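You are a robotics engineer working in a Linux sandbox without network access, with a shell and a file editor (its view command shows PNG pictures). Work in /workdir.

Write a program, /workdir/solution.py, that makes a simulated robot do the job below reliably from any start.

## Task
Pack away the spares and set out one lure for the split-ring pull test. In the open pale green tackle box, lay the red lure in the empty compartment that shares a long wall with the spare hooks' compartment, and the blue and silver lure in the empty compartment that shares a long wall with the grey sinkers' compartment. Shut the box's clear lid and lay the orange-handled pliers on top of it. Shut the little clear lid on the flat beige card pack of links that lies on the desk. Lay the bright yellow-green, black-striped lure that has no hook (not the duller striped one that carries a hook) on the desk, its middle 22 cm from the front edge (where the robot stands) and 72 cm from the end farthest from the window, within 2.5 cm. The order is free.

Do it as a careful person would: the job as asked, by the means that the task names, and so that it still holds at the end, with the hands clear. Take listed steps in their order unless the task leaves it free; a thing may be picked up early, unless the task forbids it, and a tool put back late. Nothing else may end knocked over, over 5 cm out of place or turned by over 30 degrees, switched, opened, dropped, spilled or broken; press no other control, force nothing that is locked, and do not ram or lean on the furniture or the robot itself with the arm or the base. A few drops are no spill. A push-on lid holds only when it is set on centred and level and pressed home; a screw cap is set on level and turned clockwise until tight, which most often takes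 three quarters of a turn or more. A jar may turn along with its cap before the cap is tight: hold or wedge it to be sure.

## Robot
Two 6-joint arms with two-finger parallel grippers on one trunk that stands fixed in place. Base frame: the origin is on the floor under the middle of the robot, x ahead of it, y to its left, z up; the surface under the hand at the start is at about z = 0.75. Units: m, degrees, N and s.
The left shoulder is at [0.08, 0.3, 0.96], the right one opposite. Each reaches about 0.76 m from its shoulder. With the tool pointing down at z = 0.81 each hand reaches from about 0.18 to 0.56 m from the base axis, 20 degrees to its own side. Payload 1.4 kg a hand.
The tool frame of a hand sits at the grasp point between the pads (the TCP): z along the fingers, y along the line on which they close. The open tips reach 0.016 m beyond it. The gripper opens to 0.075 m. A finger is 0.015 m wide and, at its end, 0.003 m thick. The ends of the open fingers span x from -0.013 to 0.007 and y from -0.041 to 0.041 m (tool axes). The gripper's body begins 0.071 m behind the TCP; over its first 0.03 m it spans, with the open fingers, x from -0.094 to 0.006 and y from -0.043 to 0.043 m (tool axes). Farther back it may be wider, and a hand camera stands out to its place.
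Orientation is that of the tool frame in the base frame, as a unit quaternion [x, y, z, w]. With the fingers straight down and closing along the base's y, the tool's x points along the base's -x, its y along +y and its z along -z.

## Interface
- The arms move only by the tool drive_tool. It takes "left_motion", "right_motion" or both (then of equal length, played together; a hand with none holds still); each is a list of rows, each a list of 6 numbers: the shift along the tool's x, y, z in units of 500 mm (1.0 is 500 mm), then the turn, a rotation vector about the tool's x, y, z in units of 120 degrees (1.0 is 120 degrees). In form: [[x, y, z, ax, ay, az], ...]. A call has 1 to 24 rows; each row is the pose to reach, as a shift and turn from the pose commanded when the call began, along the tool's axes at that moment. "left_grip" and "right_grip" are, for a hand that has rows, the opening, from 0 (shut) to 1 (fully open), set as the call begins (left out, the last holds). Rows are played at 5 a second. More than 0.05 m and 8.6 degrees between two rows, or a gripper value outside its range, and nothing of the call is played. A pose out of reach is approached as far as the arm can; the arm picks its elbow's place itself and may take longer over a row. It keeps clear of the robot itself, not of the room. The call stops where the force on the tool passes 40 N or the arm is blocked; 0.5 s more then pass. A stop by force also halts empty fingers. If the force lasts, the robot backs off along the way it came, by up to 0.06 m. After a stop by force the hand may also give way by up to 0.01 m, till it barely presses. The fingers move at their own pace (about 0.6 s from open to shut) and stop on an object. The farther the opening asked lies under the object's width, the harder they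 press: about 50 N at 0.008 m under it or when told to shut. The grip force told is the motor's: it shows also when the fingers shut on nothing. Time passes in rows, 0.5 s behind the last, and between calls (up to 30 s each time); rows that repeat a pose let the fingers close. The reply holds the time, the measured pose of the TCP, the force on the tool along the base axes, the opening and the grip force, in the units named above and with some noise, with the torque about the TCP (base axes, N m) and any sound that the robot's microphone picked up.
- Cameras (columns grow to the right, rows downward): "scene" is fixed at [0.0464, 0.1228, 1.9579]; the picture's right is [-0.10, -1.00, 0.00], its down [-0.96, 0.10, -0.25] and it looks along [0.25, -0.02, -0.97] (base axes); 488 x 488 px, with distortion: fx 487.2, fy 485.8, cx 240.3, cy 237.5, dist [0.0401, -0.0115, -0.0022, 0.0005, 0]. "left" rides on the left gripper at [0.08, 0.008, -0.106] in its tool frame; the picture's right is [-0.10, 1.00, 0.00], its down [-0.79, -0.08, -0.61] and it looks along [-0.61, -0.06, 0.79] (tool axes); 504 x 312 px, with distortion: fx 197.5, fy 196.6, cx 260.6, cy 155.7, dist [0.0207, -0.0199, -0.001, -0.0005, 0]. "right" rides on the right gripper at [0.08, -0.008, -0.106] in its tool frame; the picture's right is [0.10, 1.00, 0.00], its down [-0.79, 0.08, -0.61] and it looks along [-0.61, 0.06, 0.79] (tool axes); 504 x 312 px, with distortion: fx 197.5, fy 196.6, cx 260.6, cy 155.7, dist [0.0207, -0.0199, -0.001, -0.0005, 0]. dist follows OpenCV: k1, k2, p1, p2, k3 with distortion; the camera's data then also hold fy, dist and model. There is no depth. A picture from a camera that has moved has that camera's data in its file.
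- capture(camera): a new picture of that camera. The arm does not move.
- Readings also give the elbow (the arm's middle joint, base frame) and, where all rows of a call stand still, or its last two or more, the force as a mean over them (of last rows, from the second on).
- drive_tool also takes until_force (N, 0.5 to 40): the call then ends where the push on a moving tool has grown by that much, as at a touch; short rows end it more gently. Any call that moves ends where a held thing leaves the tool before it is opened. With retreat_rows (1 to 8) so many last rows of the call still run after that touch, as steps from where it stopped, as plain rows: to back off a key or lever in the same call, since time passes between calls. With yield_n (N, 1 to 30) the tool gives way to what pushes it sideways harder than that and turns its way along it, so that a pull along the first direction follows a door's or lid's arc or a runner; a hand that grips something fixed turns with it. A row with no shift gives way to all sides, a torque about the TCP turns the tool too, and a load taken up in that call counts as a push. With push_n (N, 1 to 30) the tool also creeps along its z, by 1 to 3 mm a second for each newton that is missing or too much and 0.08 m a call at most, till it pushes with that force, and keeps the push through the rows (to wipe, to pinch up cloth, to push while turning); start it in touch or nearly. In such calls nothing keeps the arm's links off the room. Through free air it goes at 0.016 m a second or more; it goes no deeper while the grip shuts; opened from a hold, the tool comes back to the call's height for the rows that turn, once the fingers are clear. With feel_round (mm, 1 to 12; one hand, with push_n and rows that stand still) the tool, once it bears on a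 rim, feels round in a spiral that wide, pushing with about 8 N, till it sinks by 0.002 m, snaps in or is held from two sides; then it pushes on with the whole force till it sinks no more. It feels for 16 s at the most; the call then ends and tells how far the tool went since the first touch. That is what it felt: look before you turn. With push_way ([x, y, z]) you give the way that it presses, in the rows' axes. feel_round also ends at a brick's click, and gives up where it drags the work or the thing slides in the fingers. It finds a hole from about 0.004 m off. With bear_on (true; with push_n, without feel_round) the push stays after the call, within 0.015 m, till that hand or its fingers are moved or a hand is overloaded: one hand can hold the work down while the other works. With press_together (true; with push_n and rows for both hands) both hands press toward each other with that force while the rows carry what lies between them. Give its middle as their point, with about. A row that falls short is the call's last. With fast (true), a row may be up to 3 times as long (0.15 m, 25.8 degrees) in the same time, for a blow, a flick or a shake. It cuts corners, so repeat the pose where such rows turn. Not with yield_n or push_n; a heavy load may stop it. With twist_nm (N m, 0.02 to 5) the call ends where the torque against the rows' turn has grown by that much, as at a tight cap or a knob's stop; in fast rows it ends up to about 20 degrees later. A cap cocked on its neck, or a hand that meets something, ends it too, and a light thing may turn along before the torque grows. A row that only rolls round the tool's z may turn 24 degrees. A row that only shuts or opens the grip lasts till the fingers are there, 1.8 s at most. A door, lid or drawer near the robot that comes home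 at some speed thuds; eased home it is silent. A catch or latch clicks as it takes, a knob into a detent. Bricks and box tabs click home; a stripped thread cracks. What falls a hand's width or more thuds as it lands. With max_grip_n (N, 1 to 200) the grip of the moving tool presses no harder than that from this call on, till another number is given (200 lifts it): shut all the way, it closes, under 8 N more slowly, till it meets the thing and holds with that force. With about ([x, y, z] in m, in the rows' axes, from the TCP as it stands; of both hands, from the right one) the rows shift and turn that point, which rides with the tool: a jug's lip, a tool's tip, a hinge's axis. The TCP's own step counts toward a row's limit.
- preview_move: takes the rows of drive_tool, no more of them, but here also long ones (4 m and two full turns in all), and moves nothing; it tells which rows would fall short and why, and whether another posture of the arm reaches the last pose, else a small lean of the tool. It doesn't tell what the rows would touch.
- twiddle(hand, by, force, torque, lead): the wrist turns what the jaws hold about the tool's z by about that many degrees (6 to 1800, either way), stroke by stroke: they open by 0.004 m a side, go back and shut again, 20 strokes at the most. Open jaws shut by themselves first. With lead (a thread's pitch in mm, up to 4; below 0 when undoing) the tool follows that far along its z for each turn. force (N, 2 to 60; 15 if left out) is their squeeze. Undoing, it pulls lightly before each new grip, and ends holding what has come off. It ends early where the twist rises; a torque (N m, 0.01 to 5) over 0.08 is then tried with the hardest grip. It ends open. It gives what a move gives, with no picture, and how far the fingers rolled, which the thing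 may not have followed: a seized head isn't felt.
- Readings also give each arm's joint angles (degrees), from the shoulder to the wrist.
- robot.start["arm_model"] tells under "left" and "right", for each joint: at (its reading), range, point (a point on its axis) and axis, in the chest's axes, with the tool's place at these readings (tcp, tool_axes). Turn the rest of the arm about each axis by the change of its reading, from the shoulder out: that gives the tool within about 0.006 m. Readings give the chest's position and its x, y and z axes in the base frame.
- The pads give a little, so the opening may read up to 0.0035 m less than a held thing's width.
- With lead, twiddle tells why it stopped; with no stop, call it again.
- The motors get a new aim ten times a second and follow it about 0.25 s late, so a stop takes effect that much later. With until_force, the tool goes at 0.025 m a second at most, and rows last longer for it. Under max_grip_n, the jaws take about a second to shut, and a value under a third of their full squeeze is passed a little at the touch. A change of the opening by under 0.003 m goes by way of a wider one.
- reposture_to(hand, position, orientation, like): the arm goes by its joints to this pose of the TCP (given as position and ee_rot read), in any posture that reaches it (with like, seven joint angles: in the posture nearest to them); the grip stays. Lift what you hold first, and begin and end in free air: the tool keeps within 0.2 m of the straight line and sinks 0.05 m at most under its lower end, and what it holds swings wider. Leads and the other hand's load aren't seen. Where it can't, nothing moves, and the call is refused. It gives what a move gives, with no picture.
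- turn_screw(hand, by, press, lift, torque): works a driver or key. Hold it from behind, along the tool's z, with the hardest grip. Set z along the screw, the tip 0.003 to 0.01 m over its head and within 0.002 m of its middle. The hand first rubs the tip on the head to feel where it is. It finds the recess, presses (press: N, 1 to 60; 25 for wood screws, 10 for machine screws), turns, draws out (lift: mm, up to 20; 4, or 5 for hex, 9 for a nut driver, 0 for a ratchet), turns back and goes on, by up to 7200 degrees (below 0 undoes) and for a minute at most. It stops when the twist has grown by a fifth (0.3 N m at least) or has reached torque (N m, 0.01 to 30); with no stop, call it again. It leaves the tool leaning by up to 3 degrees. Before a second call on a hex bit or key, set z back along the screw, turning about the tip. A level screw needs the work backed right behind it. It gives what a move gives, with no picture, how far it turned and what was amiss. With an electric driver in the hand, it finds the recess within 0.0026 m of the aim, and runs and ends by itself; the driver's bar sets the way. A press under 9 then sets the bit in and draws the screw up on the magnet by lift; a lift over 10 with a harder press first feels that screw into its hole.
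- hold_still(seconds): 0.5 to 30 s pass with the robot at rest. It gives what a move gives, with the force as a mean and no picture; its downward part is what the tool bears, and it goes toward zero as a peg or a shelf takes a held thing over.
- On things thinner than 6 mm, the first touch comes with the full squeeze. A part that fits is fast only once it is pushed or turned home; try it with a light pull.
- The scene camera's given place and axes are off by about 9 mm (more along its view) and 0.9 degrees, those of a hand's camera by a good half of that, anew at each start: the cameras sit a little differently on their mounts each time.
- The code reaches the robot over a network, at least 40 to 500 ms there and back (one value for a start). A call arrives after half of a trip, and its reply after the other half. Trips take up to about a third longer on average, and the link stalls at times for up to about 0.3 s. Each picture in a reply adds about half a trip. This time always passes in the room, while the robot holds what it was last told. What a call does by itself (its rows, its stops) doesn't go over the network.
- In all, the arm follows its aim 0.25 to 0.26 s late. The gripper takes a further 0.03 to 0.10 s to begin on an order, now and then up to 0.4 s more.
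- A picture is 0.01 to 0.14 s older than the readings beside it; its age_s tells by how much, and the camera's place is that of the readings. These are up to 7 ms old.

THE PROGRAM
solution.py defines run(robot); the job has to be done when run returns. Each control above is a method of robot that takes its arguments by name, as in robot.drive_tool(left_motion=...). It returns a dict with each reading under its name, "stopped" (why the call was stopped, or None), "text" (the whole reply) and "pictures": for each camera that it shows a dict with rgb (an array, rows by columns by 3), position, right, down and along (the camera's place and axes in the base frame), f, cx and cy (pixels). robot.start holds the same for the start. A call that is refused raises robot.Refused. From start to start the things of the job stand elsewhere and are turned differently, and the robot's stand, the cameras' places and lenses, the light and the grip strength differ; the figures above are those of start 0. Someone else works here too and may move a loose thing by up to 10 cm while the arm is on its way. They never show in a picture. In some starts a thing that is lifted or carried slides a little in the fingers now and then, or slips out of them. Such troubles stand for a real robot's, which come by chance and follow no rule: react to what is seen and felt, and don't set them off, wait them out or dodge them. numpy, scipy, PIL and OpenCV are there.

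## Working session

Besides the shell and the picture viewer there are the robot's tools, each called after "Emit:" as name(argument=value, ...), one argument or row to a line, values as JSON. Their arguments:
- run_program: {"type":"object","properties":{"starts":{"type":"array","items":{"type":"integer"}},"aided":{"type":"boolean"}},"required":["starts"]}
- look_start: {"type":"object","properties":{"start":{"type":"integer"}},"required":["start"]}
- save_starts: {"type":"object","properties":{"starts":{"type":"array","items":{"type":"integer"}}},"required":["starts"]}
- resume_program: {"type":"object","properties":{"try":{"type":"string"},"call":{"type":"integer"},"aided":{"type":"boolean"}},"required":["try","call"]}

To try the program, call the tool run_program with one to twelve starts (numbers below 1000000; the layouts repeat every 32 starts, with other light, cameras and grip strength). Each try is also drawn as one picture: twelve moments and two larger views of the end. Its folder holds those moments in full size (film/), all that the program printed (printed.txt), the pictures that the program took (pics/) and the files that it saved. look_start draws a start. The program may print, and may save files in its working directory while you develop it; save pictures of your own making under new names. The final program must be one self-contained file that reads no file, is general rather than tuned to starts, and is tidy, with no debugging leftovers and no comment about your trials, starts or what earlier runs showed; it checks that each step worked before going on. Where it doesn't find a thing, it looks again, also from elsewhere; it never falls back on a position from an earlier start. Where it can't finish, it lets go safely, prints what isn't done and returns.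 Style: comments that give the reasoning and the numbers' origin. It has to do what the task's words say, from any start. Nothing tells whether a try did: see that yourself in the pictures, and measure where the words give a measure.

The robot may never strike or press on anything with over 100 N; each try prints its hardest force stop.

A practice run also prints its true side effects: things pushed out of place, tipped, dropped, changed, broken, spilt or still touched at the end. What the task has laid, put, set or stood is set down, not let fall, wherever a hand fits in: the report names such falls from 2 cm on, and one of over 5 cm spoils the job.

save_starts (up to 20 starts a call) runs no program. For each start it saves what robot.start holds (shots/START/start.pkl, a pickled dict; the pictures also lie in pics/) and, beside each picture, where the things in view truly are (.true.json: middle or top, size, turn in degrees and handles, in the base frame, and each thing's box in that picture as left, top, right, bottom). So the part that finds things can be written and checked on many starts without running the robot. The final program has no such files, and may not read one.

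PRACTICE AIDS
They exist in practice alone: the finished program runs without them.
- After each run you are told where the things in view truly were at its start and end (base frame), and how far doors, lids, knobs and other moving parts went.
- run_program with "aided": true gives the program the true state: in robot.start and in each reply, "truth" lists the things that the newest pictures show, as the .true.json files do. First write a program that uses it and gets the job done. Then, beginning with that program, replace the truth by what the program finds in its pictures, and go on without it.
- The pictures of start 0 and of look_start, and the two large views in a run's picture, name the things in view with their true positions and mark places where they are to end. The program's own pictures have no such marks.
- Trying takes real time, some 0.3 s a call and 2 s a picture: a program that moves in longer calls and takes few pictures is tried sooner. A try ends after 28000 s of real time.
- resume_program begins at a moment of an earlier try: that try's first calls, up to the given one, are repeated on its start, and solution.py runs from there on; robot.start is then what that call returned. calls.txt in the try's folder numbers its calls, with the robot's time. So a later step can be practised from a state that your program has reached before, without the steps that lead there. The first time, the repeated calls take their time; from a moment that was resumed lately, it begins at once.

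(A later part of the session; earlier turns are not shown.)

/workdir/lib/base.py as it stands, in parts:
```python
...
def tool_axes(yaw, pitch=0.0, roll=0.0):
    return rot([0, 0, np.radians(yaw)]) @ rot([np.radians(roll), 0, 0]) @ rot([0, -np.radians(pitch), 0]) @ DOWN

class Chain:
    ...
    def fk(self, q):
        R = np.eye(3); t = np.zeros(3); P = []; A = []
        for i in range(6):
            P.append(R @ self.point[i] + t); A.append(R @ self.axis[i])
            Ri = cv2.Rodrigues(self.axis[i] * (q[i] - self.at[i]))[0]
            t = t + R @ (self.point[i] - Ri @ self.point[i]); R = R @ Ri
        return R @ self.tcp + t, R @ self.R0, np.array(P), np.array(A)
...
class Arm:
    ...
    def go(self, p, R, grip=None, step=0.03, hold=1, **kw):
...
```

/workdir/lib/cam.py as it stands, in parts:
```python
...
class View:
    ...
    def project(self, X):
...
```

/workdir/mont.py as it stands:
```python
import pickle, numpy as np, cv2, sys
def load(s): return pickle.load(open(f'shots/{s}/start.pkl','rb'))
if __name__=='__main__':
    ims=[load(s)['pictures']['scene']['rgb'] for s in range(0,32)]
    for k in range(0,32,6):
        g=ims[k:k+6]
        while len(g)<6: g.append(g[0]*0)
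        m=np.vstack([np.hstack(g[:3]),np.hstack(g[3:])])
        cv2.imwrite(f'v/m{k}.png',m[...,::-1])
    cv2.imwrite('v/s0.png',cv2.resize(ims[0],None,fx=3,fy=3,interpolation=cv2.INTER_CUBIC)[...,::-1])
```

Emit:
run_program(
  starts=[0],
  aided=true,
)

```text
start 0: the program ran to its end; ended at 22 s after 16 calls; force stops 0; side effects: none; picture: runs/005_start0/film.png
truly, at the start (base frame, m): red lure middle [0.291, 0.016, 0.756], turned 101.0 degrees; back left tackle box compartment top [0.434, -0.131, 0.753], turned -90.0 degrees; blue lure middle [0.345, -0.382, 0.756], turned 65.0 degrees; back right tackle box compartment top [0.434, -0.229, 0.753], turned -90.0 degrees; tackle box lid middle [0.478, -0.18, 0.858], turned to 95.0 degrees (shut 0.0, open 115.0); link pack lid middle [0.41, 0.247, 0.782], turned to 100.0 degrees (shut 0.0, open 170.0); pliers middle [0.432, 0.002, 0.758], turned -172.0 degrees; tackle box middle [0.399, -0.18, 0.768], turned -90.0 degrees; lime lure middle [0.34, 0.137, 0.756], turned -90.0 degrees; desk front top [0.385, 0.02, 0.75], turned -90.0 degrees; link pack catch middle [0.41, 0.247, 0.801], turned to -0.0 degrees (shut 0.0, open 30.0); large sinker middle [0.352, -0.252, 0.765], turned -90.0 degrees; small link pack middle [0.4, 0.25, 0.754], turned -90.0 degrees; middle sinker middle [0.375, -0.23, 0.764], turned -90.0 degrees; tackle box catch middle [0.476, -0.18, 0.931], turned to -0.0 degrees (shut 0.0, open 30.0); small sinker middle [0.355, -0.205, 0.762], turned -90.0 degrees
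truly, at the end (base frame, m): red lure middle [0.291, 0.016, 0.756], turned 101.0 degrees; back left tackle box compartment top [0.434, -0.131, 0.753], turned -90.0 degrees; blue lure middle [0.345, -0.382, 0.756], turned 65.0 degrees; tackle box lid middle [0.478, -0.18, 0.858], turned to 95.0 degrees (shut 0.0, open 115.0); link pack lid middle [0.41, 0.247, 0.782], turned to 100.0 degrees (shut 0.0, open 170.0); pliers middle [0.432, 0.002, 0.758], turned -172.0 degrees; tackle box middle [0.399, -0.18, 0.768], turned -90.0 degrees; lime lure middle [0.34, 0.137, 0.756], turned -90.0 degrees; desk front top [0.385, 0.02, 0.75], turned -90.0 degrees; link pack catch middle [0.41, 0.247, 0.801], turned to -0.0 degrees (shut 0.0, open 30.0); tackle box catch middle [0.476, -0.18, 0.931], turned to -0.0 degrees (shut 0.0, open 30.0); small link pack middle [0.4, 0.25, 0.754], turned -90.0 degrees; scale hook middle [0.581, 0.017, 0.757], turned to -0.1 degrees (shut -100.0, open 100.0); treble hook middle [0.362, -0.11, 0.76], turned -80.0 degrees; treble hook middle [0.371, -0.145, 0.76], turned -110.0 degrees; scale ring middle [0.607, 0.016, 0.764], turned to 15.1 degrees (shut -100.0, open 100.0)
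truly, parts that move: tackle box lid turns from 0 (shut) to 115 (open) degrees: 95 at the start, 95 to 95 on the way, 95 at the end; link pack lid turns from 0 (shut) to 170 (open) degrees: 100 at the start, 100 to 100 on the way, 100 at the end; link pack catch turns from 0 (shut) to 30 (open) degrees: -0 at the start, -0 to -0 on the way, -0 at the end; tackle box catch turns from 0 (shut) to 30 (open) degrees: -0 at the start, -0 to -0 on the way, -0 at the end; scale hook turns from -100 (shut) to 100 (open) degrees: -0.1 at the start, -0.1 to -0.1 on the way, -0.1 at the end; scale ring turns from -100 (shut) to 100 (open) degrees: 15.1 at the start, 15.1 to 15.1 on the way, 15.1 at the end
```

```bash
cd /workdir; python3 - <<'E'
import pickle,cv2,numpy as np
L=pickle.load(open('runs/005_start0/log.pkl','rb'))['log']
f=lambda x: cv2.resize((255*(x/255.)**0.6).astype(np.uint8),None,fx=1.5,fy=1.5,interpolation=cv2.INTER_CUBIC)[...,::-1]
ims=[f(e['pic']['rgb']) for e in L[:6]]
cv2.imwrite('v/a.png',np.vstack([np.hstack(ims[i:i+2]) for i in (0,2,4)]))
print([e['read']['left_opening'] for e in L[:3]])
E
```

```text
[0.075, 0.0377, 0.0]
```

View /workdir/v/a.png

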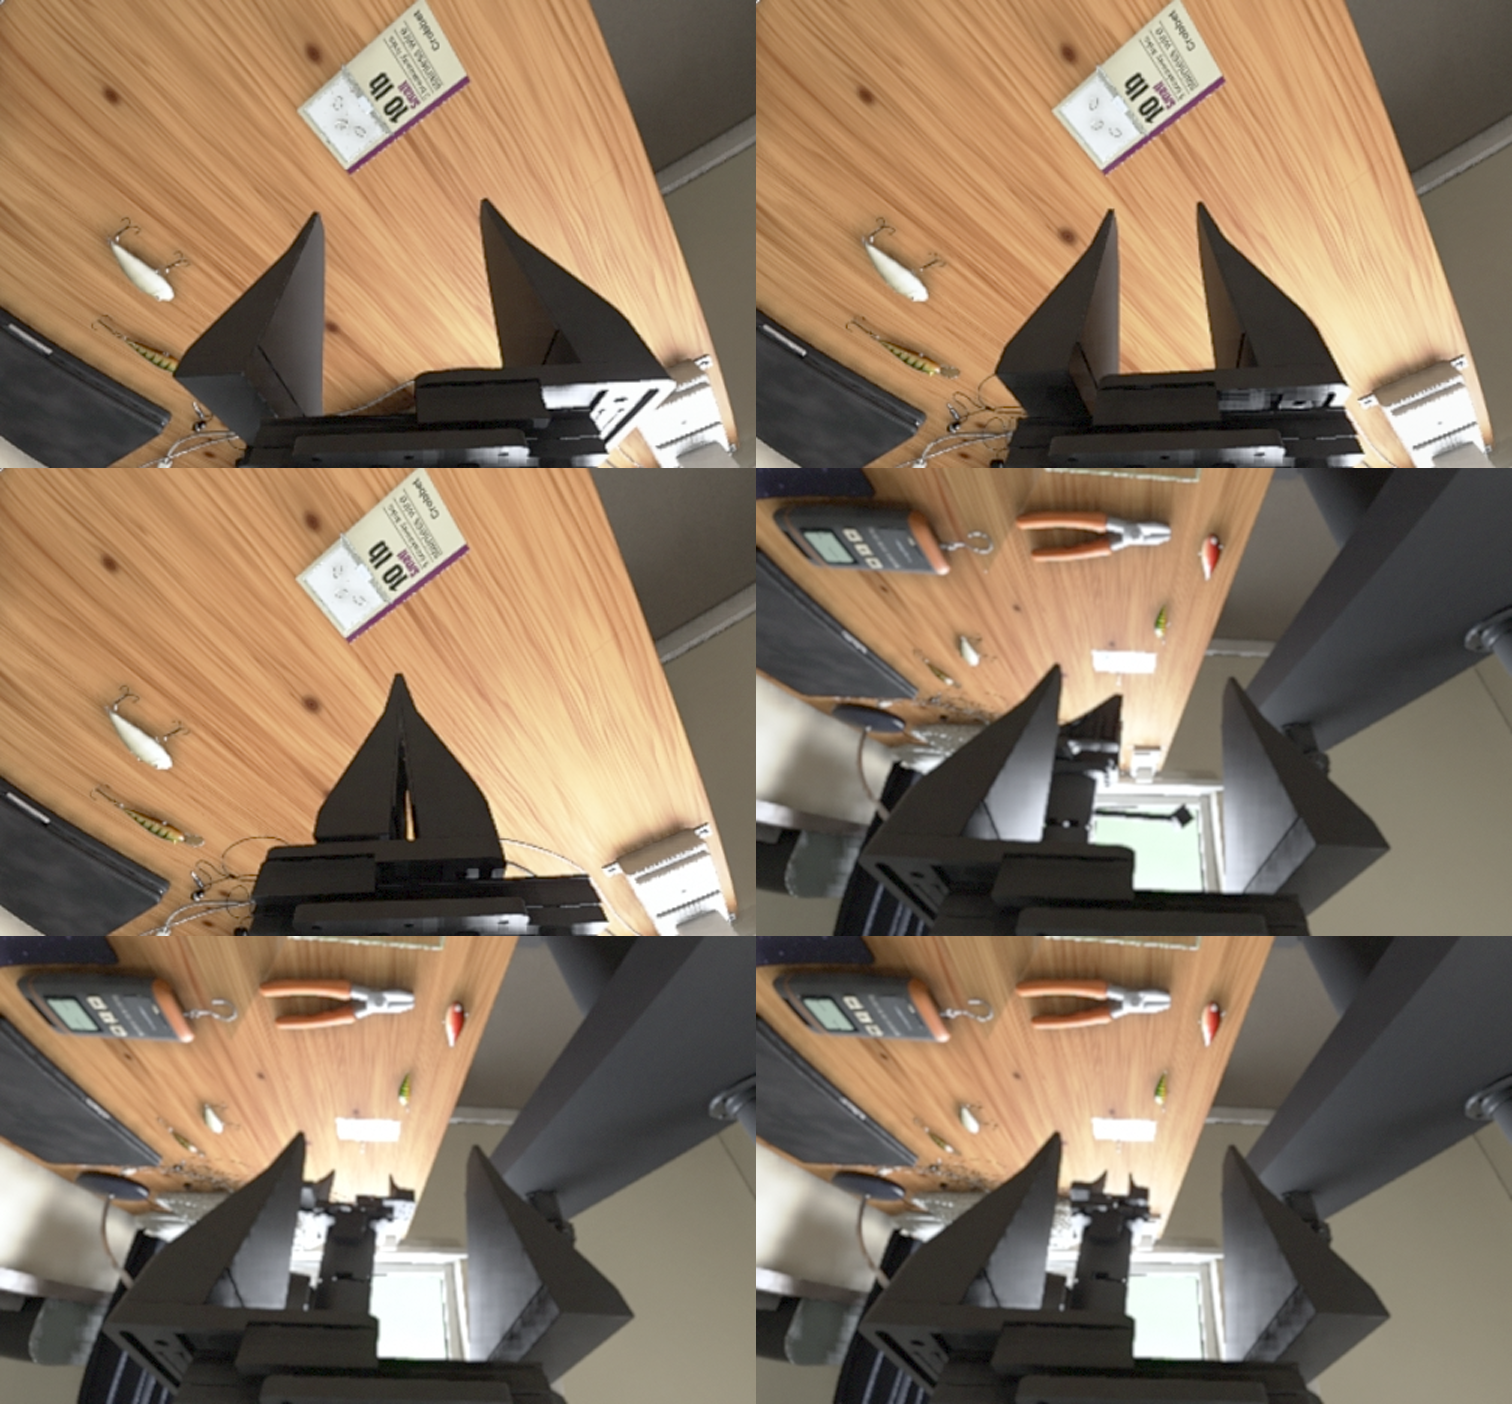

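```bash
cd /workdir; cat > t3.py <<'E'
for f in 'base cam'.split(): exec(open(f'lib/{f}.py').read())
import pickle
from mont import load
np.set_printoptions(linewidth=200,suppress=True,precision=4)
L=pickle.load(open('runs/005_start0/log.pkl','rb'))['log']
def toolview(pic,read,s):
    v=View(pic); p=np.array(read[s+'_position']); R=Rotation.from_quat(read[s+'_ee_rot']).as_matrix()
    v.p=R.T@(v.p-p); v.R=R.T@v.R; return v
V=[toolview(e['pic'],e['read'],'left') for e in L[:2]]
print(V[0].p,V[0].R.T)
def tri(a,b,sg):
    f=lambda X: np.r_[V[0].project(X)-((np.array(a)+.5)/1.5-.5),V[1].project(X-[0,sg*(0.075-0.0377)/2,0])-((np.array(b)+.5)/1.5-.5)]
    r=least_squares(f,[0,sg*.04,-.02]); return r.x,r.fun
print('tipL',tri((316,213),(355,210),-1)); print('tipR',tri((485,199),(444,202),1))
print('baseL',tri((174,376),(239,374),-1)); print('baseR',tri((676,379),(590,384),1))
print('kinkR',tri((627,316),(1313-756,318),1)); print('neckR',tri((510,232),(1218-756,234),1)); print('innerL',tri((324,390),(1119-756,385),-1))
for s in range(0,32,4):
    d=load(s)
    for sd in('left','right'):
        v=toolview(d['pictures'][sd],d,sd); print(s,sd,v.p,v.R[:,2],v.R[:,0],d[sd+'_opening'])
ims=[]
for s in range(32):
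    d=load(s)
    ims.append(np.hstack([d['pictures'][sd]['rgb'][115:175,180:350] for sd in('left','right')]))
m=np.hstack([np.vstack(ims[i:i+8]) for i in (0,8,16,24)])
cv2.imwrite('v/a.png',m[...,::-1])
E
python3 t3.py
```

```text
[ 0.081   0.007  -0.1068] [[-0.0965  0.9953  0.0001]
 [-0.7871 -0.0763 -0.6121]
 [-0.6093 -0.0592  0.7908]]
tipL (array([ 0.008 , -0.0351,  0.0081]), array([ 0.0032,  0.0373, -0.0032, -0.037 ]))
tipR (array([0.0054, 0.0436, 0.0125]), array([-0.0092, -0.118 ,  0.0093,  0.119 ]))
baseL (array([ 0.007 , -0.0593, -0.0669]), array([ 0.0103,  0.2381, -0.012 , -0.233 ]))
baseR (array([ 0.0095,  0.0637, -0.0749]), array([-0.0093, -0.1244,  0.0065,  0.1238]))
kinkR (array([ 0.0067,  0.0654, -0.0556]), array([-0.043 , -0.704 ,  0.0398,  0.71  ]))
neckR (array([ 0.0049,  0.0474, -0.0123]), array([-0.037 , -0.5179,  0.0377,  0.5229]))
innerL (array([-0.057 , -0.0377, -0.0417]), array([-0.0551, -1.1427,  0.0549,  1.1311]))
0 left [ 0.0797  0.0069 -0.1071] [-0.609  -0.0605  0.7908] [-0.0962  0.9954  0.0021] 0.075
0 right [ 0.0799 -0.0075 -0.1061] [-0.6083  0.0602  0.7914] [0.099  0.9951 0.0004] 0.0754
4 left [ 0.0792  0.009  -0.1073] [-0.6091 -0.0609  0.7908] [-0.1001  0.995  -0.0005] 0.0749
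4 right [ 0.0793 -0.0087 -0.1058] [-0.6092  0.0585  0.7909] [0.0966 0.9953 0.0008] 0.0751
8 left [ 0.081   0.0075 -0.1071] [-0.6094 -0.0603  0.7906] [-0.0977  0.9952  0.0006] 0.075
8 right [ 0.0811 -0.0072 -0.1039] [-0.6082  0.0591  0.7916] [0.0971 0.9953 0.0003] 0.075
12 left [ 0.0783  0.0081 -0.1069] [-0.6088 -0.0603  0.7911] [-0.0981  0.9952  0.0004] 0.075
12 right [ 0.0803 -0.008  -0.1058] [-0.6095  0.0598  0.7905] [0.0988 0.9951 0.0009] 0.0749
16 left [ 0.0788  0.0088 -0.1071] [-0.6095 -0.0597  0.7905] [-0.0968  0.9953  0.0006] 0.0752
16 right [ 0.0797 -0.0083 -0.1059] [-0.6102  0.0586  0.7901] [0.098  0.9952 0.0019] 0.0747
20 left [ 0.0805  0.0068 -0.1068] [-0.6087 -0.061   0.7911] [-0.0968  0.9953  0.0022] 0.075
20 right [ 0.0795 -0.0071 -0.1061] [-0.6081  0.0596  0.7916] [0.0981 0.9952 0.0004] 0.0753
24 left [ 0.0768  0.0068 -0.1046] [-0.6084 -0.0593  0.7914] [-0.0973  0.9953 -0.0002] 0.0751
24 right [ 0.0799 -0.0078 -0.106 ] [-0.6081  0.0612  0.7915] [ 0.0994  0.995  -0.0006] 0.0752
28 left [ 0.0795  0.0091 -0.1071] [-0.6097 -0.0585  0.7905] [-0.0962  0.9954 -0.0006] 0.0752
28 right [ 0.0789 -0.0082 -0.106 ] [-0.6096  0.0602  0.7904] [0.0993 0.9951 0.0007] 0.0751
```

View /workdir/v/a.png

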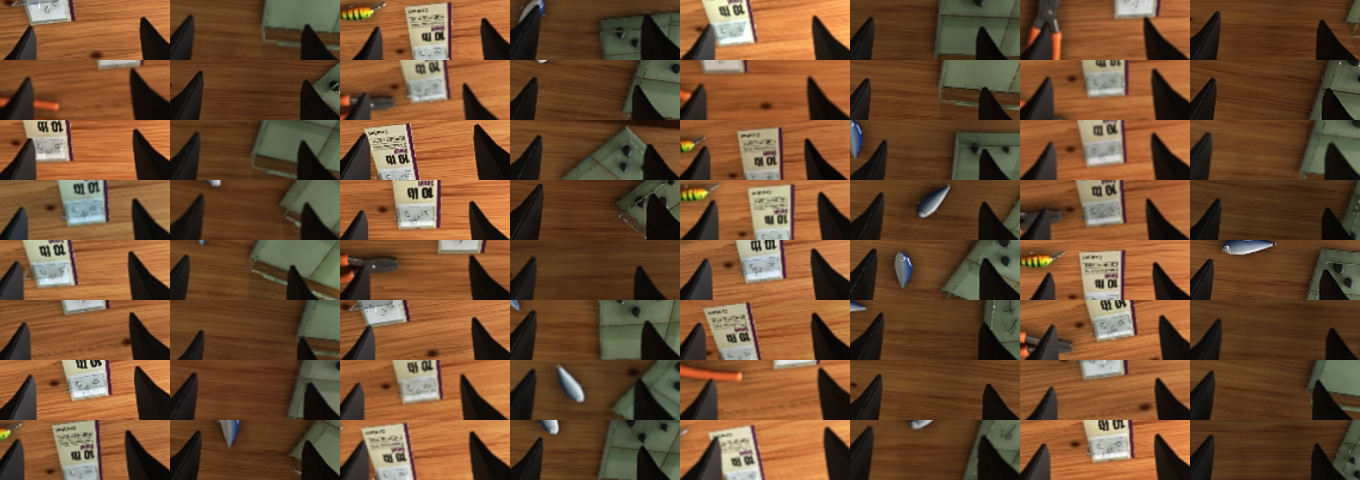

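```bash
cd /workdir; cat lib/base.py > solution.py; cat >> solution.py <<'E'
import pickle
def run(robot):
    A={s:Arm(robot,s) for s in ('left','right')}
    log=[]
    def shot(s,cam=None):
        r=robot.capture(camera=cam or s)
        log.append(dict(side=s,cam=cam or s,pic=r['pictures'][cam or s],read=robot.hold_still(seconds=0.5)))
    a=A['left']; b=A['right']
    b.go([0.36,-0.3,0.98],tool_axes(0,10))
    b.go([0.33,-0.2,1.05],tool_axes(0,25))
    b.go([0.36,-0.12,1.08],tool_axes(80,40))
    b.go([0.38,-0.02,1.10],tool_axes(80,75))
    a.go([0.40,0.22,0.88],tool_axes(-13,0),grip=0.4); shot('right')
    a.go([0.44,0.18,0.88],tool_axes(77,0)); shot('right')
    b.go([0.36,-0.12,1.08],tool_axes(80,40))
    a.go([0.35,0.32,0.95],tool_axes(0,0))
    a.go([0.14,0.60,1.0],tool_axes(70,15))
    # side views of the box and its lid
    b.go([0.33,-0.3,1.0],tool_axes(40,15))
    b.go([0.40,-0.33,0.87],tool_axes(100,10)); shot('right')
    b.go([0.33,-0.33,0.87],tool_axes(40,10))
    b.go([0.37,-0.18,0.84],tool_axes(10,0)) if 0 else None
    b.go([0.33,-0.2,0.87],tool_axes(10,20)); shot('right')
    pickle.dump(dict(start=robot.start,log=log),open('log.pkl','wb'))
E
```

```text
(no output)
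```

Emit:
run_program(
  starts=[0],
  aided=true,
)

```text
start 0: the program ran to its end; ended at 35 s after 21 calls; force stops 0; side effects: none; picture: runs/006_start0/film.png
truly, at the start (base frame, m): red lure middle [0.291, 0.016, 0.756], turned 101.0 degrees; back left tackle box compartment top [0.434, -0.131, 0.753], turned -90.0 degrees; blue lure middle [0.345, -0.382, 0.756], turned 65.0 degrees; back right tackle box compartment top [0.434, -0.229, 0.753], turned -90.0 degrees; tackle box lid middle [0.478, -0.18, 0.858], turned to 95.0 degrees (shut 0.0, open 115.0); link pack lid middle [0.41, 0.247, 0.782], turned to 100.0 degrees (shut 0.0, open 170.0); pliers middle [0.432, 0.002, 0.758], turned -172.0 degrees; tackle box middle [0.399, -0.18, 0.768], turned -90.0 degrees; lime lure middle [0.34, 0.137, 0.756], turned -90.0 degrees; desk front top [0.385, 0.02, 0.75], turned -90.0 degrees; link pack catch middle [0.41, 0.247, 0.801], turned to -0.0 degrees (shut 0.0, open 30.0); large sinker middle [0.352, -0.252, 0.765], turned -90.0 degrees; small link pack middle [0.4, 0.25, 0.754], turned -90.0 degrees; middle sinker middle [0.375, -0.23, 0.764], turned -90.0 degrees; tackle box catch middle [0.476, -0.18, 0.931], turned to -0.0 degrees (shut 0.0, open 30.0); small sinker middle [0.355, -0.205, 0.762], turned -90.0 degrees
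truly, at the end (base frame, m): red lure middle [0.291, 0.016, 0.756], turned 101.0 degrees; back left tackle box compartment top [0.434, -0.131, 0.753], turned -90.0 degrees; blue lure middle [0.345, -0.382, 0.756], turned 65.0 degrees; back right tackle box compartment top [0.434, -0.229, 0.753], turned -90.0 degrees; tackle box lid middle [0.478, -0.18, 0.858], turned to 95.0 degrees (shut 0.0, open 115.0); link pack lid middle [0.41, 0.247, 0.782], turned to 100.0 degrees (shut 0.0, open 170.0); pliers middle [0.432, 0.002, 0.758], turned -172.0 degrees; tackle box middle [0.399, -0.18, 0.768], turned -90.0 degrees; lime lure middle [0.34, 0.137, 0.756], turned -90.0 degrees; desk front top [0.385, 0.02, 0.75], turned -90.0 degrees; small sinker middle [0.355, -0.205, 0.762], turned -90.0 degrees; large sinker middle [0.352, -0.252, 0.765], turned -90.0 degrees; middle sinker middle [0.375, -0.23, 0.764], turned -90.0 degrees; treble hook middle [0.371, -0.145, 0.76], turned -110.0 degrees; treble hook middle [0.362, -0.11, 0.76], turned -80.0 degrees; tackle box catch middle [0.476, -0.18, 0.931], turned to -0.0 degrees (shut 0.0, open 30.0)
truly, parts that move: tackle box lid turns from 0 (shut) to 115 (open) degrees: 95 at the start, 95 to 95 on the way, 95 at the end; link pack lid turns from 0 (shut) to 170 (open) degrees: 100 at the start, 100 to 100 on the way, 100 at the end; link pack catch turns from 0 (shut) to 30 (open) degrees: -0 at the start, -0 to -0 on the way, -0 at the end; tackle box catch turns from 0 (shut) to 30 (open) degrees: -0 at the start, -0 to -0 on the way, -0 at the end; scale hook turns from -100 (shut) to 100 (open) degrees: -0.1 at the start, -0.1 to -0.1 on the way, -0.1 at the end; battery lid turns from 0 (shut) to 120 (open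) degrees: -0 at the start, -0 to -0 on the way, -0 at the end
```

```bash
cd /workdir; cat > t3.py <<'E'
for f in 'base cam'.split(): exec(open(f'lib/{f}.py').read())
import pickle
D=pickle.load(open('runs/006_start0/log.pkl','rb'));L=D['log']
ch=Chain(D['start']['arm_model']['left'],np.array(D['start']['chest position']))
out=[]
for e in L[:2]:
    v=View(e['pic']); q=np.radians(np.array(e['read']['left_joint angles'])[Chain.J]); p,R,P,A=ch.fk(q)
    # picture in the arm's plane: columns = outward, rows = down, 0.6 mm a pixel
    rad=A[4]*np.sign(A[4][0]); o=p+R@[-0.044,0,0]
    a=np.arange(-0.2,0.2,0.0006); h=np.arange(0.36,-0.04,-0.0006)
    X=o+a[None,:,None]*rad-h[:,None,None]*R[:,2]
    uv=v.project(X).astype(np.float32); im=cv2.remap((255*(v.rgb/255.)**0.5).astype(np.uint8),uv[...,0],uv[...,1],cv2.INTER_CUBIC)
    px=lambda x:(int(((x-o)@rad+0.2)/0.0006),int((0.36+(x-o)@R[:,2])/0.0006))
    for x in list(P[3:])+[p,p+R@[0.08,0,-0.106]]: cv2.circle(im,px(x),4,(255,0,0),-1)
    for k in np.arange(-0.2,0.2,0.05): cv2.line(im,(int((k+.2)/.0006),0),(int((k+.2)/.0006),700),(0,255,0),1)
    for k in np.arange(0,0.36,0.05): cv2.line(im,(0,int((.36-k)/.0006)),(700,int((.36-k)/.0006)),(0,255,0),1)
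    out.append(im[:660,:660])
f=lambda x: cv2.resize((255*(x/255.)**0.6).astype(np.uint8)[:260],(660,340),interpolation=cv2.INTER_CUBIC)
cv2.imwrite('v/a.png',np.vstack([np.hstack(out),np.hstack([f(e['pic']['rgb']) for e in L[2:]])])[...,::-1])
E
python3 t3.py
```

```text
(no output)
```

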